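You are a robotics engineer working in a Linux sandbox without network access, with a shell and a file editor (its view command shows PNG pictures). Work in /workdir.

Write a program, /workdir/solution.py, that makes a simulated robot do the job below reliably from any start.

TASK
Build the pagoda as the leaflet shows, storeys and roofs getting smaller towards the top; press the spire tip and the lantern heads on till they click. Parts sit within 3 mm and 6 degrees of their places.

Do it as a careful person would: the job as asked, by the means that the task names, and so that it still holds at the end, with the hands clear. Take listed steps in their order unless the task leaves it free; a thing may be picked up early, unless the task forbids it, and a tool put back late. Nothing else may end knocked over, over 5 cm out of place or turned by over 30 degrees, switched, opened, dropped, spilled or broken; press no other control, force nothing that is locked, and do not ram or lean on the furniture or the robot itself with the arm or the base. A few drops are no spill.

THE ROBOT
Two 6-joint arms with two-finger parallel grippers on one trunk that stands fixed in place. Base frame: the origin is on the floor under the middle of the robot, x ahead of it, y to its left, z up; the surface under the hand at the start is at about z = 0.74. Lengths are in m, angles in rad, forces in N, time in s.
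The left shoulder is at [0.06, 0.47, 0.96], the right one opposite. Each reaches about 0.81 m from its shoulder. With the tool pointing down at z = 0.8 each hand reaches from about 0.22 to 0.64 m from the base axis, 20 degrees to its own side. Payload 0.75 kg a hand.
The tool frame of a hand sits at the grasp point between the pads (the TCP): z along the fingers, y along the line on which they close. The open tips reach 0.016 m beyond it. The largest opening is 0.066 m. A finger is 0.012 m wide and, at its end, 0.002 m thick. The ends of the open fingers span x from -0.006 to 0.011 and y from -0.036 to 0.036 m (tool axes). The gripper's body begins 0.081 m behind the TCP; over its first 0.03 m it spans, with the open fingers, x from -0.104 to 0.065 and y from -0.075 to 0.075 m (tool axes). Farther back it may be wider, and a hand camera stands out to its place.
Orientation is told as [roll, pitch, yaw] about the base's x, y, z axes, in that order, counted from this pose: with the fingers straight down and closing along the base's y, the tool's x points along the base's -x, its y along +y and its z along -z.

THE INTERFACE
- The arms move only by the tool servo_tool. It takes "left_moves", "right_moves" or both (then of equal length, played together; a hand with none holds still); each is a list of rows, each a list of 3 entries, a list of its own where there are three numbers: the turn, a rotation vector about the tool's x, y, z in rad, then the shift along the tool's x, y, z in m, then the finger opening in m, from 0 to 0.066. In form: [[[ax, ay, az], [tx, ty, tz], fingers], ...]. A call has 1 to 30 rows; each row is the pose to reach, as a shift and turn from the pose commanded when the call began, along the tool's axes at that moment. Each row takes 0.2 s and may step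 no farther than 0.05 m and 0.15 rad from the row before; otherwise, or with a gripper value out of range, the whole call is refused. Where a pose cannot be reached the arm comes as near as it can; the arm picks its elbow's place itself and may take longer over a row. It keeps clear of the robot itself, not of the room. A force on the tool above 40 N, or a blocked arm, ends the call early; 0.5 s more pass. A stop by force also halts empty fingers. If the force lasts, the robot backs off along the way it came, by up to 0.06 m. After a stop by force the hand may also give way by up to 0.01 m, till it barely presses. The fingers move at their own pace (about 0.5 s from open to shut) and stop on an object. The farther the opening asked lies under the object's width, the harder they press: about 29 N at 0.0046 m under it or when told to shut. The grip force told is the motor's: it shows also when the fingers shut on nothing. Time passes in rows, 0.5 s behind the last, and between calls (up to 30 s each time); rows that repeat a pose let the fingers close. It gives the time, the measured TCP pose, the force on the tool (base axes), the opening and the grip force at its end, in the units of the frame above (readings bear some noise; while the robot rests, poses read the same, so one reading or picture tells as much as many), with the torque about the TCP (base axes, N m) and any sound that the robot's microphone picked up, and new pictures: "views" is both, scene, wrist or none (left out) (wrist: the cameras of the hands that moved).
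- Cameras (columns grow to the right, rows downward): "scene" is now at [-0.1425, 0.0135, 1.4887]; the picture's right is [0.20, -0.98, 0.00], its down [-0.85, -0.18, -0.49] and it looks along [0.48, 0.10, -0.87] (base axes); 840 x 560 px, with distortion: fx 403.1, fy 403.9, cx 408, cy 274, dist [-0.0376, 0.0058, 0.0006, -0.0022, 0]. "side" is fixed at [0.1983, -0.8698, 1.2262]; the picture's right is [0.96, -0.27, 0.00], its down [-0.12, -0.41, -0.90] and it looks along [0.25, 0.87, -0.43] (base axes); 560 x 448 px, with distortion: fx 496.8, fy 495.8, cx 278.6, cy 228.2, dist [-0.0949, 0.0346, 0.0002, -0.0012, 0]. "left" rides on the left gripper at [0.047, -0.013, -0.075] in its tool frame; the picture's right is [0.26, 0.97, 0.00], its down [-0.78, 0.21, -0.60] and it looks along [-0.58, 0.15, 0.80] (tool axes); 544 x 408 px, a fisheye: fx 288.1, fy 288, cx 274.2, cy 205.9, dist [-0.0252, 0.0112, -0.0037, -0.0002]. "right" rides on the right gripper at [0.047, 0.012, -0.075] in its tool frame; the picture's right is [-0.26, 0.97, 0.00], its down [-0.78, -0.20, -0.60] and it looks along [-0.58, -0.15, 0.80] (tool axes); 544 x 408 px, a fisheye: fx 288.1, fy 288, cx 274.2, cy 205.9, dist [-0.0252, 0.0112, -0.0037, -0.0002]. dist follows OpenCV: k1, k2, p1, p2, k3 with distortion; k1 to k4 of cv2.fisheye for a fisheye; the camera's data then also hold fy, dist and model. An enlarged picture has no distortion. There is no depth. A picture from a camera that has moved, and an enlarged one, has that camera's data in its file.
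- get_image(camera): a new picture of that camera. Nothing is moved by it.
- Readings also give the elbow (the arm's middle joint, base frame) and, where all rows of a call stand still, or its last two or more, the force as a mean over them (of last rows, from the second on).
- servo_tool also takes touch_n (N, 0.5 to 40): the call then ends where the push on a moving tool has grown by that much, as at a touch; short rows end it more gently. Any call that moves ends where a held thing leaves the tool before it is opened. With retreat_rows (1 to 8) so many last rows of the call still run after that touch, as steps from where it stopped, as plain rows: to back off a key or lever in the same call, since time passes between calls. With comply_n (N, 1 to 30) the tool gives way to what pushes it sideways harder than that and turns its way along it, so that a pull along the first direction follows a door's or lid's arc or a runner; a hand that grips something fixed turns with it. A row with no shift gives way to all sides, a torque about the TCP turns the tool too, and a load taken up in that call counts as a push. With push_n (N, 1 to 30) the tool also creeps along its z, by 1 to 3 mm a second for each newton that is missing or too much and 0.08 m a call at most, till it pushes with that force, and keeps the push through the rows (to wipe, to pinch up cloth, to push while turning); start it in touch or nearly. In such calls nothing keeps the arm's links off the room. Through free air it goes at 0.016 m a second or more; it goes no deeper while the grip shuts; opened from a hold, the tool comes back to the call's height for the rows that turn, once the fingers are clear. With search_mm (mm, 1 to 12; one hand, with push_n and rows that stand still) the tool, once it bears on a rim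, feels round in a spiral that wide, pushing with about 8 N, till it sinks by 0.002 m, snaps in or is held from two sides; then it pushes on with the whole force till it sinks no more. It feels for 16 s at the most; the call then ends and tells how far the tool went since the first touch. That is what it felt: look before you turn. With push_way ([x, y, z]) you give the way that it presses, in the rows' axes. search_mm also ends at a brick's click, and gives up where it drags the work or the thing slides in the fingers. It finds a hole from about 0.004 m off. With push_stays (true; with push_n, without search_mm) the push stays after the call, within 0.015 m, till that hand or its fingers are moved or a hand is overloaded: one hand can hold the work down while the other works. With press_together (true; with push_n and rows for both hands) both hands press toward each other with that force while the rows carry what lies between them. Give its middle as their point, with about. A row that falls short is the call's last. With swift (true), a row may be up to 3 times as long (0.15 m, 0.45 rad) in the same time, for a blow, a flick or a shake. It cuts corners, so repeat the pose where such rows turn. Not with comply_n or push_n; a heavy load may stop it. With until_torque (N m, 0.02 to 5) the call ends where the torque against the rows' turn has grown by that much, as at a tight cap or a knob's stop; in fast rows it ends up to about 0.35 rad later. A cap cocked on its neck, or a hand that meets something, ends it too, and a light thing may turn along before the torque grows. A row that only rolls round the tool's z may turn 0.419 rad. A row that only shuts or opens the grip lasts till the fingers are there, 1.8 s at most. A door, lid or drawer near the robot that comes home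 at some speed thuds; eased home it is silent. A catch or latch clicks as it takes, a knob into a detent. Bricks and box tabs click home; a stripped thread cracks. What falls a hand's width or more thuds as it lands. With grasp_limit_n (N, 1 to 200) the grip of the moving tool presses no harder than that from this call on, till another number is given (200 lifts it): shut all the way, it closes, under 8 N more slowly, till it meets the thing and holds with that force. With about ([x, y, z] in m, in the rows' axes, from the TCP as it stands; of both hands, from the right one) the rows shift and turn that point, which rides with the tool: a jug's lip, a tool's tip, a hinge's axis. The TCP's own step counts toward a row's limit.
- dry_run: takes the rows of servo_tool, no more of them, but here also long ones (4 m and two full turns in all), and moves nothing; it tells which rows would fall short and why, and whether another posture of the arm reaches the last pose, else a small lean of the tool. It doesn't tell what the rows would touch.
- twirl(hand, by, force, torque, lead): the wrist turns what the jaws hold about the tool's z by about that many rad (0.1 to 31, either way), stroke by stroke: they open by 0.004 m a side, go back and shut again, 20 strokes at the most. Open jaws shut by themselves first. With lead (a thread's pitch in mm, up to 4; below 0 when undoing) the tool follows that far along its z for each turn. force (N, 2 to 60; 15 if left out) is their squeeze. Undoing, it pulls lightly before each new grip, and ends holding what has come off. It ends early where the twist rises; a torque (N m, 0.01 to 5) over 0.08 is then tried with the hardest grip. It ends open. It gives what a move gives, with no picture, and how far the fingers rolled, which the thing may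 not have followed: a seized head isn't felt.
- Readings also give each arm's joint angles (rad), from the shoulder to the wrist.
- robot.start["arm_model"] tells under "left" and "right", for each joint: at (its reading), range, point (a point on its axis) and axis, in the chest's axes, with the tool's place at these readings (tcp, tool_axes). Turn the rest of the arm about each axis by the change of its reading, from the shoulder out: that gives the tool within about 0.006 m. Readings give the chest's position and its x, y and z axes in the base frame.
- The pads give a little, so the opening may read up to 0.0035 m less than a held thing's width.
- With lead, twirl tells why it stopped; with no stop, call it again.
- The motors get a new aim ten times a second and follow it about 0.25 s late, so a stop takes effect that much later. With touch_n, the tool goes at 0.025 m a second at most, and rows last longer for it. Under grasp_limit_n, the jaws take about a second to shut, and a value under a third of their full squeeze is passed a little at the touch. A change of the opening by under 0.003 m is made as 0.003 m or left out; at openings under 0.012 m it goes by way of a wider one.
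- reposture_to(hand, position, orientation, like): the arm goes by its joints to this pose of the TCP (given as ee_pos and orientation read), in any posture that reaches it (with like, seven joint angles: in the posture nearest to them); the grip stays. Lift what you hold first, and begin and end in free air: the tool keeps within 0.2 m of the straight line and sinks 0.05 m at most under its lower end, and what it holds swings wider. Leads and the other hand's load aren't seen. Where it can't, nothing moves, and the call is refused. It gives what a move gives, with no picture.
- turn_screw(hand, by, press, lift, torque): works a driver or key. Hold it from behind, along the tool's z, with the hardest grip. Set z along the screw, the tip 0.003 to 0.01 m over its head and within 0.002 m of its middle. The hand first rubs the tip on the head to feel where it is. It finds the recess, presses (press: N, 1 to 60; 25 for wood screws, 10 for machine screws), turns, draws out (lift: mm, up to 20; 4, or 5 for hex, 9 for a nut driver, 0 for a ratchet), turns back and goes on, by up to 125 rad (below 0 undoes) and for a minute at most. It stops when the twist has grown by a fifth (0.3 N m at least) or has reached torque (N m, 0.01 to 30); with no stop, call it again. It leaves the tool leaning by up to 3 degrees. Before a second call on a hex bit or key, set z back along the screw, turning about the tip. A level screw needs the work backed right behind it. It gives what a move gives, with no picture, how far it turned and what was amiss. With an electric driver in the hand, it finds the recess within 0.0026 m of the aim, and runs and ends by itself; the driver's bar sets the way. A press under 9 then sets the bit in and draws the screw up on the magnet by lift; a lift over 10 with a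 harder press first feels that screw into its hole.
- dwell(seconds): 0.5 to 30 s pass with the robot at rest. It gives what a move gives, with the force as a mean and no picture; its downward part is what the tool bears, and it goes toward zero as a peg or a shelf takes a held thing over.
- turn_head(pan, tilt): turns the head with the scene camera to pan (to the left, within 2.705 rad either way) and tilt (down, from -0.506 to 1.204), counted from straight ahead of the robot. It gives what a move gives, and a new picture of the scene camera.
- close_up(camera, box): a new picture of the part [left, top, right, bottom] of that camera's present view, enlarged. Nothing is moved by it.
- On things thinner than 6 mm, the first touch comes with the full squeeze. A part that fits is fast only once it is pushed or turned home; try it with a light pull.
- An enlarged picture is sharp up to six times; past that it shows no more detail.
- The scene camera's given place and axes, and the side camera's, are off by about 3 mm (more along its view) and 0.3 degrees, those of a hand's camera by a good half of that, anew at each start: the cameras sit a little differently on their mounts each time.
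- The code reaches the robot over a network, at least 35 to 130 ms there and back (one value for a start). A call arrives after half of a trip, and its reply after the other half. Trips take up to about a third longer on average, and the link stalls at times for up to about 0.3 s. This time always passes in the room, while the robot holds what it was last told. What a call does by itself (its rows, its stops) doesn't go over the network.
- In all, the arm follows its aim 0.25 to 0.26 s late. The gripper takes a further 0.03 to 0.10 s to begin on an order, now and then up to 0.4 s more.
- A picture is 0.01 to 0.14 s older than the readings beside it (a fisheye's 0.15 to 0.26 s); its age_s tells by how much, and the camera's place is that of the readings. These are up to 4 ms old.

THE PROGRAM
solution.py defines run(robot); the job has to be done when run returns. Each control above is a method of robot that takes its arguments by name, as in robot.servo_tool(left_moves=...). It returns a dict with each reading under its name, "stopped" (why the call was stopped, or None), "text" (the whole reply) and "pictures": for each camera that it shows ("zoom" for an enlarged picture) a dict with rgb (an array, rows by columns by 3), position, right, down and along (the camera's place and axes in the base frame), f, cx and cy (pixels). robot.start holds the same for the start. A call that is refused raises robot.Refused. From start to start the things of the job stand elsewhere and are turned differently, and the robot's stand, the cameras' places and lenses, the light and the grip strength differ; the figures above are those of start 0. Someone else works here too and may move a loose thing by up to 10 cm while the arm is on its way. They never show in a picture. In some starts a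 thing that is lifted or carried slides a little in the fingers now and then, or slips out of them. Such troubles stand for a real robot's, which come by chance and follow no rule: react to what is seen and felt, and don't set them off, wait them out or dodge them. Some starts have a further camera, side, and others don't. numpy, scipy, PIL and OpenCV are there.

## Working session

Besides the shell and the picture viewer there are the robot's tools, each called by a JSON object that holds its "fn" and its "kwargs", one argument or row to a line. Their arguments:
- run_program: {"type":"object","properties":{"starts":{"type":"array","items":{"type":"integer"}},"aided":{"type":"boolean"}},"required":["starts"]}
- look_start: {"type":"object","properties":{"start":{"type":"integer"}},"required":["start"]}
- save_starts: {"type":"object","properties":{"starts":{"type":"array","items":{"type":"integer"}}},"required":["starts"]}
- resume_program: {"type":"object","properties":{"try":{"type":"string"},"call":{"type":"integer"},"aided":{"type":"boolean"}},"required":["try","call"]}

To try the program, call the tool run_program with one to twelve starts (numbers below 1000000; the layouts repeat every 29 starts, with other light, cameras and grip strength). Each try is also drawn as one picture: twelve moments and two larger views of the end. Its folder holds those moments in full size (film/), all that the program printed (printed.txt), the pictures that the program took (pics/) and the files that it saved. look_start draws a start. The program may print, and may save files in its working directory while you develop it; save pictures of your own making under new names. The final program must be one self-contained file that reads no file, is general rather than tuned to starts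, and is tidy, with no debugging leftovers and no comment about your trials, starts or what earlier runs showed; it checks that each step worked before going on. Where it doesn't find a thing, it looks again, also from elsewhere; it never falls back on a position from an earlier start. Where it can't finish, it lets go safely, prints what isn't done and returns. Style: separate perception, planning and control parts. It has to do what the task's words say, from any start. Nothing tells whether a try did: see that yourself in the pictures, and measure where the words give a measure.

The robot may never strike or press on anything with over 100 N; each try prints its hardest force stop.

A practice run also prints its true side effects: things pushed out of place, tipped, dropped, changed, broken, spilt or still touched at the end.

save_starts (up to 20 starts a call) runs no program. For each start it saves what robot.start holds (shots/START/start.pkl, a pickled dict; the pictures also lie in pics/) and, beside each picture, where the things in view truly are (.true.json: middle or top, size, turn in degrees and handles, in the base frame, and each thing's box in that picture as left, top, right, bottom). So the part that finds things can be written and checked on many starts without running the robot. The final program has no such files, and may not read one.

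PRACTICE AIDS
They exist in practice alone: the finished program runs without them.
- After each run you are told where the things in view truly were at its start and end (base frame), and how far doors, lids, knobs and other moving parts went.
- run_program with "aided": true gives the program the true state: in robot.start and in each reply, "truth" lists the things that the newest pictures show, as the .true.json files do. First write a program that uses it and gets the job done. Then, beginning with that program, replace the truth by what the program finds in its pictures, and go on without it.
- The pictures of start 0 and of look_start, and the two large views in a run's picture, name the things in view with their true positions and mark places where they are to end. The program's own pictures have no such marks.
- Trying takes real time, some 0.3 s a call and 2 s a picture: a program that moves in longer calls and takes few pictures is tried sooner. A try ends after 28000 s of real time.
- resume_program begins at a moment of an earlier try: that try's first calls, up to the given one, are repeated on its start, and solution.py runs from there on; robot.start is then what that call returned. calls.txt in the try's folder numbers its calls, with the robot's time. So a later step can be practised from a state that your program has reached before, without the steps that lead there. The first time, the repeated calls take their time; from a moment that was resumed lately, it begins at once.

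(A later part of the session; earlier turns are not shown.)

```bash
cd /workdir; cat src/s0_geometry.py src/s1_models.py
```

```text
"""Builds the model pagoda with two arms, guided by the head camera and the hand cameras.

The file has six parts: geometry, models of the kit and the robot, perception, planning, control, the job.
Lengths are in metres, except in the models, which are drawn in millimetres.
"""
import contextlib
import itertools
from collections import Counter
from dataclasses import dataclass, field

import cv2
import numpy as np
from scipy.spatial import ConvexHull
from scipy.spatial.transform import Rotation

# ======================================================================================================
# Geometry
# ======================================================================================================

MM = 1e-3
DEG = np.pi / 180
UP = np.array([0.0, 0.0, 1.0])
SIDES = ("left", "right")
SHOULDER = {"left": np.array([0.06, 0.47, 0.96]), "right": np.array([0.06, -0.47, 0.96])}
UPPER_ARM, FOREARM, HAND, CRANK = 0.30594, 0.3, 0.1997, 0.1974
JOINT_LOW = np.array([-3.05, -1.815, 0.035, -3.05, -1.83, -3.05])
JOINT_HIGH = np.array([3.05, 1.222, 3.107, 3.05, 2.2, 3.05])
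TOOL_DOWN = np.diag([-1.0, 1.0, -1.0, 1.0])
norm = np.linalg.norm


def shift(x=0.0, y=0.0, z=0.0):
    pose = np.eye(4)
    pose[:3, 3] = x, y, z
    return pose


def spin(axis, angle):
    """Rotation about axis 0, 1 or 2; an array of angles gives an array of poses."""
    pose = np.zeros(np.shape(angle) + (4, 4)) + np.eye(4)
    i, j = (axis + 1) % 3, (axis + 2) % 3
    pose[..., i, i] = pose[..., j, j] = np.cos(angle)
    pose[..., j, i], pose[..., i, j] = np.sin(angle), -np.sin(angle)
    return pose


def invert(pose):
    return np.linalg.inv(pose)


def apply(pose, points):
    return points @ np.swapaxes(pose[..., :3, :3], -1, -2) + pose[..., None, :3, 3]


def spot(pose, point):
    return pose[..., :3, :3] @ point + pose[..., :3, 3]


def twist(step):
    """The pose for a shift and a rotation vector."""
    pose = shift(*step[:3])
    pose[:3, :3] = cv2.Rodrigues(np.array(step[3:], float))[0]
    return pose


def untwist(pose):
    return np.r_[pose[:3, 3], Rotation.from_matrix(pose[:3, :3]).as_rotvec()]


def adjoint(pose):
    """Carries small steps from the axes of a pose to the axes it is given in."""
    carry = np.zeros((6, 6))
    carry[:3, :3] = carry[3:, 3:] = pose[:3, :3]
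    carry[:3, 3:] = np.cross(pose[:3, 3], pose[:3, :3], axisb=0, axisc=0)
    return carry


def spread(x, y, z, roll, pitch, yaw):
    """Covariance of a pose from standard deviations in millimetres and degrees."""
    return np.diag(np.r_[np.array([x, y, z]) * MM, np.array([roll, pitch, yaw]) * DEG] ** 2)


def links(side, q):
    """The frames behind the six joints, and the tool's."""
    waist = shift(*SHOULDER[side]) @ spin(2, q[..., 0])
    upper = waist @ spin(1, q[..., 1] + CRANK)
    elbow = upper @ shift(z=UPPER_ARM) @ spin(1, q[..., 2] - CRANK)
    roll = elbow @ spin(2, q[..., 3])
    pitch = roll @ shift(z=FOREARM) @ spin(1, q[..., 4])
    wrist = pitch @ spin(2, q[..., 5])
    return waist, upper, elbow, roll, pitch, wrist, wrist @ shift(z=HAND)


def forward(side, q):
    return links(side, q)[-1]


def inverse(side, tool):
    """Joint angles for tool poses, with elbow up and wrist bent forwards; the arm stretches if it must."""
    wrist = tool[..., :3, 3] - HAND * tool[..., :3, 2] - SHOULDER[side]
    cosine = ((wrist ** 2).sum(-1) - UPPER_ARM ** 2 - FOREARM ** 2) / (2 * UPPER_ARM * FOREARM)
    bend = np.arccos(np.clip(cosine, -1, 1))
    waist = np.arctan2(wrist[..., 1], wrist[..., 0])
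    lean = (np.arctan2(norm(wrist[..., :2], axis=-1), wrist[..., 2])
            - np.arctan2(FOREARM * np.sin(bend), UPPER_ARM + FOREARM * np.cos(bend)))
    rest = spin(1, -lean - bend) @ spin(2, -waist) @ tool
    return np.stack([waist, lean - CRANK, bend + CRANK, np.arctan2(rest[..., 1, 2], rest[..., 0, 2]),
                     np.arccos(np.clip(rest[..., 2, 2], -1, 1)),
                     np.arctan2(rest[..., 2, 1], -rest[..., 2, 0])], -1)


def arm_jacobian(side, q, point=None):
    """Motion of a point on the tool (the TCP if none is given) per joint, in the base's axes."""
    *frames, tool = links(side, q)
    axes = np.array([frame[:3, k] for frame, k in zip(frames, (2, 1, 1, 2, 1, 2))])
    levers = (tool[:3, 3] if point is None else point) - np.array([frame[:3, 3] for frame in frames])
    return np.hstack([np.cross(axes, levers), axes]).T


# ======================================================================================================
# Models of the kit and the robot (drawn in millimetres)
# ======================================================================================================

def rectangle(width, depth, z, y=0.0, x=0.0):
    return np.array([[x + a * width / 2, y + b * depth / 2, z] for a, b in ((-1, -1), (1, -1), (1, 1), (-1, 1))])


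class Shape:
    """A rigid thing: samples of its edges, cones that give outlines, and convex solids that fill it."""

    def __init__(self):
        self.points, self.tangents, self.corners = np.zeros((3, 0, 3))
        self.cones, self.solids, self.pieces = [], [], []

    def _add(self, points, tangents):
        self.points = np.vstack([self.points, points * MM])
        self.tangents = np.vstack([self.tangents, np.broadcast_to(tangents, points.shape)])

    def line(self, a, b, count=None):
        a, b = np.array(a, float), np.array(b, float)
        count = count or int(np.clip(1.3 * np.sqrt(norm(b - a)), 2, 24))
        share = 0.05 + 0.9 * (np.arange(count)[:, None] + 0.5) / count
        self._add(a + share * (b - a), (b - a) / norm(b - a))

    def loop(self, corners):
        for a, b in zip(corners, np.roll(corners, -1, 0)):
            self.line(a, b)

    def circle(self, radius, z, x=0.0, y=0.0):
        angle = np.linspace(0, 2 * np.pi, int(10 + 2 * radius), endpoint=False)
        cos, sin = np.cos(angle), np.sin(angle)
        self._add(np.c_[x + radius * cos, y + radius * sin, z + 0 * cos], np.c_[-sin, cos, 0 * cos])
        return self

    def solid(self, *corners):
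        corners = np.vstack(corners) * MM
        self.solids.append(np.unique(ConvexHull(corners).equations.round(7), axis=0))
        self.pieces.append(corners)
        self.corners = np.vstack(self.pieces)
        return self

    def block(self, low, high):
        self.loop(low)
        self.loop(high)
        for a, b in zip(low, high):
            self.line(a, b)
        return self.solid(low, high)

    def lathe(self, *profile, rims=None, x=0.0, y=0.0):
        """A turned body from (radius, height) pairs; rims lists the pairs that are sharp edges."""
        angle = np.arange(16) * np.pi / 8
        for index, (radius, z) in enumerate(profile):
            if rims is None or index in rims:
                self.circle(radius, z, x, y)
        for low, high in zip(profile, profile[1:]):
            self.cones.append(np.r_[low, high, x, y] * MM)
            self.solid(*[np.c_[x + 0.99 * r * np.cos(angle), y + 0.99 * r * np.sin(angle), z + 0 * angle]
                         for r, z in (low, high)])
        return self

    def peg(self, z, y=0.0):
        low, neck, top = (rectangle(w, w, z + h, y) for w, h in ((23.7, 0), (23.7, 7.5), (21.3, 10)))
        self.block(low, neck).loop(top)
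        return self.solid(neck, top)

    @property
    def centre(self):
        return (self.corners.min(0) + self.corners.max(0)) / 2

    @property
    def radius(self):
        return norm(self.corners - self.centre, axis=1).max()

    def outline(self, eye):
        """Edge samples and their directions, with the outlines of round faces as seen from the eye."""
        points, tangents = [self.points], [self.tangents]
        for r0, z0, r1, z1, x, y in self.cones:
            cosine = (r0 + (r1 - r0) / (z1 - z0) * (eye[2] - z0)) / (norm(eye[:2] - [x, y]) + 1e-9)
            count = int(2 + (z1 - z0) / 0.0025)
            share = (np.arange(count)[:, None] + 0.5) / count
            for sign in (-1, 1) if abs(cosine) < 1 else ():
                angle = np.arctan2(eye[1] - y, eye[0] - x) + sign * np.arccos(cosine)
                a, b = (np.array([x + r * np.cos(angle), y + r * np.sin(angle), z]) for r, z in ((r0, z0), (r1, z1)))
                points.append(a + share * (b - a))
                tangents.append(np.tile((b - a) / norm(b - a), (count, 1)))
        return np.vstack(points), np.vstack(tangents)

    def hides(self, eye, points, grow=-0.1 * MM):
        """Which points lie behind this shape, seen from the eye."""
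        hidden = np.zeros(len(points), bool)
        for planes in self.solids:
            near = planes[:, :3] @ eye + planes[:, 3] - grow
            far = points @ planes[:, :3].T + planes[:, 3] - grow
            crossing = near / (near - far + 1e-12)
            enter = np.where(near > 0, np.where(far > 0, 2, crossing), 0).max(1)
            leave = np.where((near <= 0) & (far > 0), crossing, 1).min(1)
            hidden |= enter < leave
        return hidden

    def distance(self, points):
        """A lower bound on the distance of points from this shape; below zero inside it."""
        return np.min([(points @ planes[:, :3].T + planes[:, 3]).max(-1) for planes in self.solids], 0)


def base_shape():
    shape = Shape().block(rectangle(166, 176, 4), rectangle(166, 176, 14))
    shape.solid(rectangle(170, 180, 0), rectangle(170, 180, 4)).loop(rectangle(170, 180, 4))
    shape.block(rectangle(84, 84, 14, 25), rectangle(84, 84, 30, 25)).peg(30, 25)
    shape.loop(rectangle(32.8, 24.8, 14, -30.5))
    for x in (-62, 62):
        shape.circle(6.4, 14, x, -68)
    return shape


def stairs_shape():
    shape = Shape()
    shape.loop(rectangle(32, 24, 0))
    for sign in (-1, 1):
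        top = np.array([[16, -12, 21], [16, 12, 31], [12, 12, 31], [12, -12, 21]]) * [sign, 1, 1]
        shape.solid(top, top * [1, 1, 0]).loop(top)
        for corner in top[:2]:
            shape.line(corner, corner * [1, 1, 0])
    for step in range(4):
        y, z = 6 * step - 12, 14 + 4 * step
        shape.line([-12, y, z], [12, y, z])
        shape.line([-12, y + 6, z], [12, y + 6, z])
        shape.solid(*[rectangle(24, 12 - y, height, (12 + y) / 2) for height in (0, z)])
    return shape


def storey_shape(width):
    shape = Shape().block(rectangle(width, width, 0), rectangle(width, width, 24))
    for z in (0, 24):
        shape.loop(rectangle(24.7, 24.7, z))
    for quarter in spin(2, np.arange(4) * np.pi / 2):
        for a, b in ((0.19, 0.43), (-0.19, -0.43)):
            window = [[x * width, -width / 2, z] for x, z in ((a, 3.3), (b, 3.3), (b, 19.3), (a, 19.3))]
            for corner, following in zip(window, np.roll(window, -1, 0)):
                shape.line(spot(quarter, corner), spot(quarter, following), 3)
    return shape


def roof_shape(width, top):
    shape, along = Shape(), np.linspace(-1, 1, 11)
    eave = np.c_[along * width / 2, np.full(11, -width / 2), 12 + 4.2 * abs(along) ** 3]
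    for edge in apply(spin(2, np.arange(4) * np.pi / 2), eave):
        for a, b in zip(edge, edge[1:]):
            shape.line(a, b, 2)
    shape.solid(rectangle(width - 1, width - 1, 8), rectangle(width - 1, width - 1, 11.5), rectangle(23, 23, 21.5))
    shape.solid(rectangle(23.7, 23.7, 0), rectangle(23.7, 23.7, 8))
    if top:
        shape.lathe((11.9, 22), (11.9, 38)).circle(4.3, 38)
        return shape
    return shape.peg(22)


def tray_shape(length, width, holders=()):
    shape = Shape().solid(rectangle(length, width, 0), rectangle(length, width, 6))
    for inset, z in ((0, 0), (0, 9.6), (7, 9.6), (7, 6)):
        shape.loop(rectangle(length - inset, width - inset, z))
    for sign in (-1, 1):
        shape.solid(*[rectangle(length, 3.5, z, y=sign * (width - 3.5) / 2) for z in (6, 9.6)])
        shape.solid(*[rectangle(3.5, width, z, x=sign * (length - 3.5) / 2) for z in (6, 9.6)])
    for x, y, radius, bore, top in holders:
        shape.lathe((radius, 6), (radius, top), x=x, y=y).circle(bore, top, x, y)
    return shape


def leaflet_shape():
    shape = Shape()
    face = np.array([[x, y, z] for x, z, side in ((-74, 3, 1), (74, 260, -1)) for y in (-210 * side, 210 * side)])
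    shape.loop(face)
    return shape.solid(face, face * [1, 1, 0])


def finger_point(sign, opening, x, z, outward=0.0):
    return [x, sign * (opening / MM / 2 - 0.16 + 0.096 * (16 - z) + outward), z]


def hand_shape(opening):
    """The gripper in the tool's axes. Only the fingers have edges: they calibrate the hand camera."""
    shape = Shape()
    for sign in (-1, 1):
        toe, heel, back, front, toe_out, heel_out, back_out, front_out, eye, eye_back, eye_front = (
            finger_point(sign, opening, *where) for where in (
                (9.1, 15.5), (-0.8, 15.5), (-24, -50), (20, -40), (9.1, 15.5, 1.6), (-0.8, 15.5, 1.6),
                (-24, -50, 22), (20, -40, 20.7), (2.55, -3.6), (-15.8, -55), (13.1, -42)))
        for a, b in ((toe, heel), (heel, back), (toe, front), (toe_out, front_out), (eye, eye_back),
                     (eye, eye_front)):
            shape.line(a, b)
        shape.solid(toe, heel, back, front, toe_out, heel_out, back_out, front_out)
        shape.solid(*[finger_point(sign, opening, x, z, outward) for outward in (0, 22) for x, z in (
            (20, -41), (29, -50), (30, -58), (22, -82), (-18, -82), (-26, -55))])
    shape.solid(rectangle(60, 150, -82), rectangle(70, 150, -115))
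    shape.solid(rectangle(50, 46, -83, x=-80), rectangle(90, 46, -150, x=-60))
    return shape.solid(rectangle(60, 50, -115), rectangle(60, 50, -220))


def hand_probes(opening):
    """Balls (x, y, z, radius) that cover the gripper, with a safety margin that grows away from the tips."""
    balls = []
    for sign, z in itertools.product((-1, 1), (15.5, 11, 6, 0, -8, -18, -30, -42, -55, -70)):
        rise = 15.5 - max(z, -50)
        for x in np.linspace(-0.8 - 0.355 * rise, 9.1 + 0.2 * rise + 7 * (z < -45), 3):
            balls += [finger_point(sign, opening, x, z, outward) + [0.05 * rise]
                      for outward in (0, min(1.6 + 0.35 * rise, 22))]
    balls += [[x, y, -98, 22] for x in (-17, 17) for y in (-60, -30, 0, 30, 60)]
    balls += [[53, y, -83, 19] for y in (-10, 10)] + [[-80, 0, -108, 36], [-55, 0, -128, 32]]
    balls += [[0, 0, z, 42] for z in (-135, -170, -205)]
    return np.array(balls) * MM


def grips(heights, depth, quarter=0):
    """Tool poses on a part: all leans about the closing line, camera to either side, at several heights."""
    return np.array([spin(2, quarter * np.pi / 2) @ shift(z=height * MM) @ spin(1, lean * DEG) @ TOOL_DOWN
                     @ shift(-3.6 * MM, 0, (depth - 15.5) * MM)
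                     for height in heights for lean in range(-165, 181, 15)])


def resting(shape, *attitudes):
    """Poses in which the shape lies on the plane z = 0, with its centre over the origin."""
    return [shift(*-spot(pose, shape.centre)[:2], -apply(pose, shape.corners)[:, 2].min()) @ pose
            for pose in attitudes]


@dataclass(eq=False)
class Kind:
    """A type of thing. Its first `usual` rests are those it is normally found in; it is pressed on at `knob`.

    It may be off level by about `wobble` degrees on the floor, and by `play` degrees in its seat.
    A `reversible` thing has the same shape at both ends.
    """
    shape: Shape
    colours: tuple
    folds: int = 1
    width: float = 0.0
    grips: np.ndarray = None
    attitudes: tuple = (np.eye(4),)
    usual: int = 1
    wobble: float = 0.2
    play: float = 0.4
    knob: float = 0.0
    reversible: bool = False
    rests: list = field(init=False)
    turns: np.ndarray = field(init=False)

    def __post_init__(self):
        self.rests = resting(self.shape, *self.attitudes)
        self.turns = spin(2, np.arange(self.folds) * 2 * np.pi / self.folds)

    def headings(self, rest):
        """The turns about the upright, in even steps, that make a difference to a thing in this rest."""
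        return spin(2, np.arange(ROUND // self.folds if abs(rest[2, 2]) > 0.99 else ROUND) * 2 * np.pi / ROUND)

    def tumbles(self, steepest=180):
        """Attitudes in even steps, up to a tilt, that make a difference to this thing."""
        return np.array([spin(2, way) @ spin(1, tilt) @ spin(2, turn - way)
                         for tilt in np.arange(0, min(steepest, 90 if self.reversible else 180) + 1, 18) * DEG
                         for way in np.linspace(0, 2 * np.pi, int(1.5 + 19 * np.sin(tilt)), endpoint=False)
                         for turn in np.arange(0, 359 / self.folds, 22.5) * DEG])

    def about_middle(self, slide, turn):
        """Covariance of a thing that may be shifted, and turned about its middle, in any direction."""
        carry = adjoint(shift(*self.shape.centre))
        return carry @ spread(slide, slide, slide, turn, turn, turn) @ carry.T

    def looseness(self, rest, slide):
        """Covariance of a thing at rest whose place along the floor is known to so many millimetres."""
        carry = adjoint(invert(rest))
        return carry @ spread(slide, slide, 0.2 + 0.7 * self.wobble, self.wobble, self.wobble, 5) @ carry.T


ROUND = 24
HOLDERS = ((-115, -35, 12, 6.8, 15), (-115, 20, 12, 6.8, 15), (30, -90, 10, 4.9, 20))
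UPRIGHT, LYING, UPSIDE_DOWN = spin(1, np.array([0, 90, 180]) * DEG)
KINDS = {
    "base": Kind(base_shape(), ("grass", "stone")),
    "leaflet": Kind(leaflet_shape(), ("paper",)),
    "roof tray": Kind(tray_shape(340, 270), ("tray",), 2),
    "parts tray": Kind(tray_shape(320, 260, HOLDERS), ("tray",)),
    "stairs": Kind(stairs_shape(), ("stone",), 1, 0.032,
                   np.vstack([grips((19, 21), 3.5, 1), grips((19, 21), 3.5, 3)])),
    "post": Kind(Shape().lathe((6, 0), (6, 30)).lathe((3.5, 30), (3.5, 37.2), (2.5, 39), rims=(0, 2)),
                 ("stone",), ROUND, 0.012, np.vstack([grips((24,), 5), grips((23,), 2.5)]), (UPRIGHT, LYING),
                 play=2.2),
    "head": Kind(Shape().lathe((10.5, 0), (10.5, 10.7), rims=(0,)).circle(10.77, 4.9).circle(10.77, 9)
                 .lathe((12.7, 10.7), (12.7, 11.9), (2.9, 19), (2, 23)), ("stone", "gold"), ROUND, 0.025,
                 grips((8, 10, 12), 5), (UPRIGHT, spin(1, 78 * DEG), spin(1, 134 * DEG)), knob=19),
    "spire": Kind(Shape().lathe((2.8, 0), (3.95, 1.8), (3.95, 60.2), (2.8, 62), rims=(0, 3)), ("gold",), ROUND,
                  0.0079, np.vstack([grips((28, 50), 6), grips((36,), 2.5)]), (UPRIGHT, LYING), wobble=1.5,
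                  play=1.4, reversible=True),
    "ring": Kind(Shape().lathe((11.4, 0), (11.4, 12)).circle(4.4, 0).circle(4.4, 12).circle(11.4, 5).circle(11.4, 7),
                 ("gold",), ROUND, 0.0228, grips((6.3, 8, 9.5), 3.5), (UPRIGHT, LYING), reversible=True),
    "tip": Kind(Shape().lathe((8.9, 0), (8.9, 13.3), (3.4, 20.5), (0.8, 26.7), rims=(0, 1, 3)).circle(4, 0),
                ("gold",), ROUND, 0.0178, grips((8, 10), 4), (LYING, UPRIGHT, spin(1, 125 * DEG)), 3,
                wobble=0.8, knob=20.5),
}
for level in range(5):
    KINDS[f"storey {level + 1}"] = Kind(storey_shape(56 - 5 * level), ("red",), 4, (56 - 5 * level) * MM,
                                        grips((13,), 6), (UPRIGHT, LYING, UPSIDE_DOWN), reversible=True)
    KINDS[f"roof {level + 1}"] = Kind(roof_shape(112 - 10 * level, level == 4), ("slate",), 4, 0.0237,
                                      grips((31.5,), 6) if level == 4 else grips((27.5, 29, 30.5), 3.5), wobble=2.5)
```

```bash
cd /workdir; cat src/s2_perception.py
```

```text
# ======================================================================================================
# Perception
# ======================================================================================================

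TABLE = 0.74
# Hues as (log red/green, log green/blue) against the base's stone platform, with their tolerances.
HUES = {"stone": (0, -0.01, 0.07, 0.06), "grass": (-0.11, 0.29, 0.07, 0.09), "tray": (0.04, 0.10, 0.06, 0.05),
        "slate": (-0.04, -0.10, 0.08, 0.09), "red": (1.0, 0.55, 0.28, 0.35), "gold": (0.18, 0.8, 0.17, 0.3),
        "paper": (0, -0.05, 0.08, 0.08), "wood": (0.175, 0.172, 0.06, 0.06)}


def given_pose(picture):
    u, _, v = np.linalg.svd(np.stack([picture["right"], picture["down"], picture["along"]], 1))
    pose = shift(*picture["position"])
    pose[:3, :3] = u @ v
    return pose


def mosaic(tiles):
    """Joins enlarged pictures of one camera into one picture."""
    f = np.mean([tile["f"] for tile in tiles])
    starts = np.array([[-tile["cx"], -tile["cy"]] for tile in tiles]) * [[f / tile["f"]] for tile in tiles]
    ends = starts + [np.array(tile["rgb"].shape[1::-1]) * f / tile["f"] for tile in tiles]
    origin, size = starts.min(0), tuple(int(n) for n in ends.max(0) - starts.min(0))
    total, weight = np.zeros(size[::-1] + (3,), np.float32), np.zeros(size[::-1], np.float32)
    for tile, start in zip(tiles, starts):
        warp = np.c_[np.eye(2) * f / tile["f"], start - origin]
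        fade = np.outer(*[np.minimum(np.arange(n), np.arange(n)[::-1]) for n in tile["rgb"].shape[:2]])
        total += cv2.warpAffine((tile["rgb"] * fade[..., None]).astype(np.float32), warp, size)
        weight += cv2.warpAffine(fade.astype(np.float32), warp, size)
    return dict(tiles[0], rgb=total / (weight[..., None] + 1e-3), f=f, fy=f, cx=-origin[0], cy=-origin[1])


def lookup(image, pixels):
    pixels = pixels.astype(np.float32)
    return cv2.remap(image, pixels[..., 0], pixels[..., 1], cv2.INTER_LINEAR, borderMode=cv2.BORDER_REPLICATE)


class View:
    """A picture with its lens. All poses that meet a view are given in its camera's axes."""

    def __init__(self, camera, picture):
        self.camera, self.rgb = camera, picture["rgb"].astype(np.float32)
        self.focal = np.array([picture["f"], picture.get("fy", picture["f"])])
        self.middle = np.array([picture["cx"], picture["cy"]])
        self.dist, self.fisheye = picture.get("dist"), picture.get("model") == "fisheye"
        self.size = np.array(self.rgb.shape[1::-1])
        self.image = cv2.GaussianBlur(np.sqrt(self.rgb + 10), (0, 0), 0.7)
        self.glare = (cv2.GaussianBlur(self.rgb.min(2), (0, 0), 2) > 240).astype(np.uint8)
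        self._grain = {}

    def pixels(self, points):
        flat, depth, k = points[..., :2], np.maximum(points[..., 2:], 1e-4), self.dist
        if self.fisheye:
            off = norm(flat, axis=-1, keepdims=True) + 1e-12
            angle = np.arctan2(off, depth)
            flat = flat / off * angle * np.polyval([k[3], k[2], k[1], k[0], 1], angle ** 2)
        else:
            flat = flat / depth
            if k is not None:
                r2, skew = (flat ** 2).sum(-1, keepdims=True), np.array([k[3], k[2]])
                flat = flat * (np.polyval([k[4], k[1], k[0], 1], r2) + 2 * (flat @ skew)[..., None]) + r2 * skew
        return self.middle + self.focal * flat

    def shows(self, points, border=5):
        pixels = self.pixels(points)
        return ((pixels > border) & (pixels < self.size - border)).all(-1) & (
            points[..., 2] > 0.55 * norm(points, axis=-1))

    def grain(self, blur):
        """Edge direction as a doubled angle, scaled by how distinct the edge is, and blurred."""
        level = int(np.clip(round(np.log2(blur + 1e-9)), 0, 4))
        if not self._grain:
            gx, gy = cv2.Sobel(self.image, -1, 1, 0) / 8, cv2.Sobel(self.image, -1, 0, 1) / 8
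            xx, yy, xy = ((a * b) @ np.ones(3, np.float32) for a, b in ((gx, gx), (gy, gy), (gx, gy)))
            self._grain[0] = np.dstack([xx - yy, 2 * xy]) / (xx + yy + 0.15 ** 2)[..., None]
        if level not in self._grain:
            self._grain[level] = cv2.GaussianBlur(self._grain[0], (0, 0), 0.7 * 2 ** level)
        return self._grain[level]

    def hues(self):
        return -np.diff(np.log(cv2.GaussianBlur(self.rgb, (0, 0), 1.0) + 4), axis=2)


class Outline:
    """The visible edge samples of a shape at a pose: their pixels, normals, and motion per step of the pose."""

    def __init__(self, view, shape, pose, screens):
        eye = invert(pose)[:3, 3]
        points, tangents = shape.outline(eye)
        keep = ~shape.hides(eye, points)
        self.total = keep.sum()
        seen = apply(pose, points)
        keep &= view.shows(seen) & (lookup(view.glare, view.pixels(seen)[None])[0] == 0)
        for other, other_pose, grow in screens:
            there = invert(other_pose) @ pose
            keep[keep] = ~other.hides(spot(there, eye), apply(there, points[keep]), grow)
        keep &= norm(np.cross(seen, tangents @ pose[:3, :3].T), axis=1) > 0.15 * norm(seen, axis=1)
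        self.points, seen = points[keep], seen[keep]
        self.pixels = view.pixels(seen)
        slide = np.stack([view.pixels(seen + pose[:3, k] * 1e-5) - self.pixels for k in range(3)], -1) / 1e-5
        self.motion = np.concatenate([slide, np.cross(self.points[:, None], slide)], -1)
        along = np.einsum("nij,nj->ni", slide, tangents[keep])
        self.normals = along[:, ::-1] * [-1, 1] / norm(along, axis=1, keepdims=True)
        self.scale = view.focal[0] / norm(seen, axis=1)

    def __len__(self):
        return len(self.points)

    def support(self, view, pixels, blur):
        """How well edges of the picture run through these places of the samples, from -1 to 1."""
        x, y = self.normals.T
        return (lookup(view.grain(blur), pixels) * np.c_[x * x - y * y, 2 * x * y].astype(np.float32)).sum(-1)

    def nearby_edges(self, view, reach):
        """Offsets along the normals and strengths of the four strongest edges near each sample."""
        steps = np.arange(-reach - 1.5, reach + 1.6, 0.5)
        across = self.pixels[:, None] + steps[:, None] * self.normals[:, None]
        sideways = self.normals[:, None, ::-1] * [-1, 1]
        profile = sum(lookup(view.image, across + k * sideways) for k in (-2, -1, 0, 1, 2)) / 5
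        slope = norm(profile[:, 4:] - profile[:, :-4], axis=2) / 2
        before, here, after = slope[:, :-2], slope[:, 1:-1], slope[:, 2:]
        strength = np.where((here > before) & (here >= after), here, 0)
        offset = steps[3:-3] + 0.25 * (before - after) / np.minimum(before - 2 * here + after, -1e-6)
        best = np.argsort(-strength, 1)[:, :4]
        return np.take_along_axis(offset, best, 1), np.take_along_axis(strength, best, 1)


@dataclass
class Match:
    pose: np.ndarray
    information: np.ndarray
    support: float
    visible: float
    count: int
    surprise: float


def guesses(view, shape, pose, cov, screens, keep, count=1500):
    """The most promising poses near a pose, each with its support and its accuracy in pixels."""
    outline = Outline(view, shape, pose, screens)
    if len(outline) < 10:
        return []
    draws = np.random.default_rng(0).standard_normal((count, 6)) * np.linspace(0, 1, count)[:, None] ** 0.15
    steps = 1.3 * draws @ np.linalg.cholesky(cov + 1e-14 * np.eye(6)).T
    moved = (steps @ outline.motion.reshape(-1, 6).T).reshape(count, -1, 2)
    across = (moved * outline.normals).sum(-1)
    blur = max(1.0, 0.13 * across.std())
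    scores = outline.support(view, outline.pixels + moved, blur).mean(1) - 0.002 * (draws ** 2).sum(1)
    found = []
    while len(found) < keep and scores.max() > -1:
        best = scores.argmax()
        found.append((scores[best], pose @ twist(steps[best]), blur))
        scores[((across - across[best]) ** 2).mean(1) < (2 * blur) ** 2] = -1
    return found


def refine(view, shape, pose, prior, cov, screens, blur):
    """Pulls the shape's edges onto those of the picture, from coarse to fine."""
    stiffness = np.linalg.inv(cov + 1e-14 * np.eye(6))
    for width in (2 * blur + 1, 1.2 * blur + 0.5, 0.6 * blur + 0.5, 0.2 * blur + 0.7, 0.7):
        outline = Outline(view, shape, pose, screens)
        if len(outline) < 10:
            return None
        width = np.maximum(width, 0.1 * MM * outline.scale)
        offset, strength = outline.nearby_edges(view, np.ceil(2.5 * width.max()))
        slope = np.einsum("ni,nij->nj", outline.normals, outline.motion)
        error, step = untwist(invert(prior) @ pose), np.zeros(6)
        for _ in range(4):
            miss = offset - (slope @ step)[:, None]
            belief = strength ** 2 / (strength ** 2 + 0.06) * np.exp(-(miss / width[:, None]) ** 2 / 2)
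            weight = belief / (belief.sum(1, keepdims=True) + 0.15) / (2 * width[:, None]) ** 2
            information = slope.T @ (slope * weight.sum(1, keepdims=True))
            step += np.linalg.solve(information + stiffness,
                                    slope.T @ (weight * miss).sum(1) - stiffness @ (error + step))
        pose = pose @ twist(step)
    support = outline.support(view, (outline.pixels + outline.motion @ step)[None], 1).mean()
    return Match(pose, information, support, len(outline) / outline.total, len(outline),
                 (error + step) @ stiffness @ (error + step))


def best_match(view, shape, prior, cov, screens, tries=4):
    matches = [refine(view, shape, pose, prior, cov, screens, blur)
               for _, pose, blur in guesses(view, shape, prior, cov, screens, tries)]
    return max(filter(None, matches), key=lambda match: match.support - 0.004 * match.surprise, default=None)


def upside_down(view, width, pose):
    """Whether the door that a storey at this pose shows has its white lintel below."""
    face = max(pose @ spin(2, np.arange(4) * np.pi / 2), key=lambda each: each[:3, 1] @ each[:3, 3])
    door = np.array([[[x * width, -width / 2, z * MM] for x in (-0.05, 0, 0.05)] for z in range(3, 22)])
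    light = lookup(view.rgb, view.pixels(apply(face, door)))[..., 1].mean(1)
    return light[-6:].max() < min(0.6 * light[:6].max(), 2.2 * np.median(light))


class Belief:
    """A Kalman filter over a tree of poses: arms, cameras and things, each given relative to its parent.

    The six states of an arm are the errors of its joint readings; all other nodes have a small step as state.
    """

    def __init__(self):
        self.parent, self.local, self.slot = {}, {}, {}
        self.readings, self.offsets = {}, {}
        self.cov = np.zeros((0, 0))

    def put(self, name, parent, local, cov):
        """Sets a node anew, independent of all others."""
        if name not in self.slot:
            self.slot[name] = slice(len(self.cov), len(self.cov) + 6)
            self.cov = np.pad(self.cov, (0, 6))
        self.parent[name], self.local[name], slot = parent, local, self.slot[name]
        self.cov[slot], self.cov[:, slot] = 0, 0
        self.cov[slot, slot] = cov

    def saved(self):
        return dict(self.local), {side: offsets.copy() for side, offsets in self.offsets.items()}, self.cov.copy()

    def restore(self, saved):
        self.local, self.offsets, self.cov = saved

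    def read_joints(self, side, q):
        self.readings[side] = q
        self.local[f"{side} arm"] = forward(side, q + self.offsets.setdefault(side, np.zeros(6)))

    def pose(self, name):
        return np.eye(4) if name is None else self.pose(self.parent[name]) @ self.local[name]

    def _jacobian(self, name):
        if name is None:
            return np.zeros((6, len(self.cov)))
        jacobian = adjoint(invert(self.local[name])) @ self._jacobian(self.parent[name])
        jacobian[:, self.slot[name]] = np.eye(6)
        if name.endswith(" arm"):
            side = name.split()[0]
            jacobian[:, self.slot[name]] = np.kron(np.eye(2), self.local[name][:3, :3].T) @ arm_jacobian(
                side, self.readings[side] + self.offsets[side])
        return jacobian

    def relative(self, origin, name):
        """The pose of one node in the axes of another, and how it depends on the states."""
        pose = invert(self.pose(origin)) @ self.pose(name)
        return pose, self._jacobian(name) - adjoint(invert(pose)) @ self._jacobian(origin)

    def uncertainty(self, origin, name):
        jacobian = self.relative(origin, name)[1]
        return jacobian @ self.cov @ jacobian.T

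    def loosen(self, name, cov):
        self.cov[self.slot[name], self.slot[name]] += cov

    def fade(self, name, share, cov):
        """Lets a node return towards the identity, and its covariance towards cov."""
        self.local[name] = twist(share * untwist(self.local[name]))
        self.cov[self.slot[name]] *= share
        self.cov[:, self.slot[name]] *= share
        self.loosen(name, (1 - share ** 2) * cov)

    def attach(self, name, parent):
        """Hands a node over to another parent without moving it."""
        self.local[name], jacobian = self.relative(parent, name)
        self.parent[name] = parent
        self.cov[self.slot[name]] = jacobian @ self.cov
        self.cov[:, self.slot[name]] = self.cov @ jacobian.T

    def absorb(self, jacobian, prior_cov, step, information):
        """Takes in a look at one relative pose, which moved it by step and added that information."""
        gain = self.cov @ jacobian.T @ np.linalg.inv(prior_cov)
        learnt = prior_cov - np.linalg.inv(np.linalg.inv(prior_cov) + information)
        self.cov -= gain @ learnt @ gain.T
        self.cov = (self.cov + self.cov.T) / 2
        change = gain @ step
        for name, slot in self.slot.items():
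            if name.endswith(" arm"):
                side = name.split()[0]
                self.offsets[side] += change[slot]
                self.read_joints(side, self.readings[side])
            else:
                self.local[name] = self.local[name] @ twist(change[slot])

    def constrain(self, origin, name, pose, cov):
        """Takes in that a node is at this pose relative to another, within cov."""
        now, jacobian = self.relative(origin, name)
        prior_cov = jacobian @ self.cov @ jacobian.T + 1e-12 * np.eye(6)
        step = prior_cov @ np.linalg.solve(prior_cov + cov, untwist(invert(now) @ pose))
        self.absorb(jacobian, prior_cov, step, np.linalg.inv(cov))


def peaks(places, scores, spacing, count):
    """The best places, no two of them nearer than a spacing."""
    found = []
    while len(scores) and len(found) < count:
        found.append(places[scores.argmax()])
        apart = norm(places - found[-1], axis=1) > spacing
        places, scores = places[apart], scores[apart]
    return found


def likeness(hues, colours, leeway):
    """For each pixel, how much it looks like one of these materials."""
    return np.max([np.exp(-(((hues - HUES[name][:2]) / HUES[name][2:] / leeway) ** 2).sum(-1) / 2)
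                   for name in colours], 0)
```

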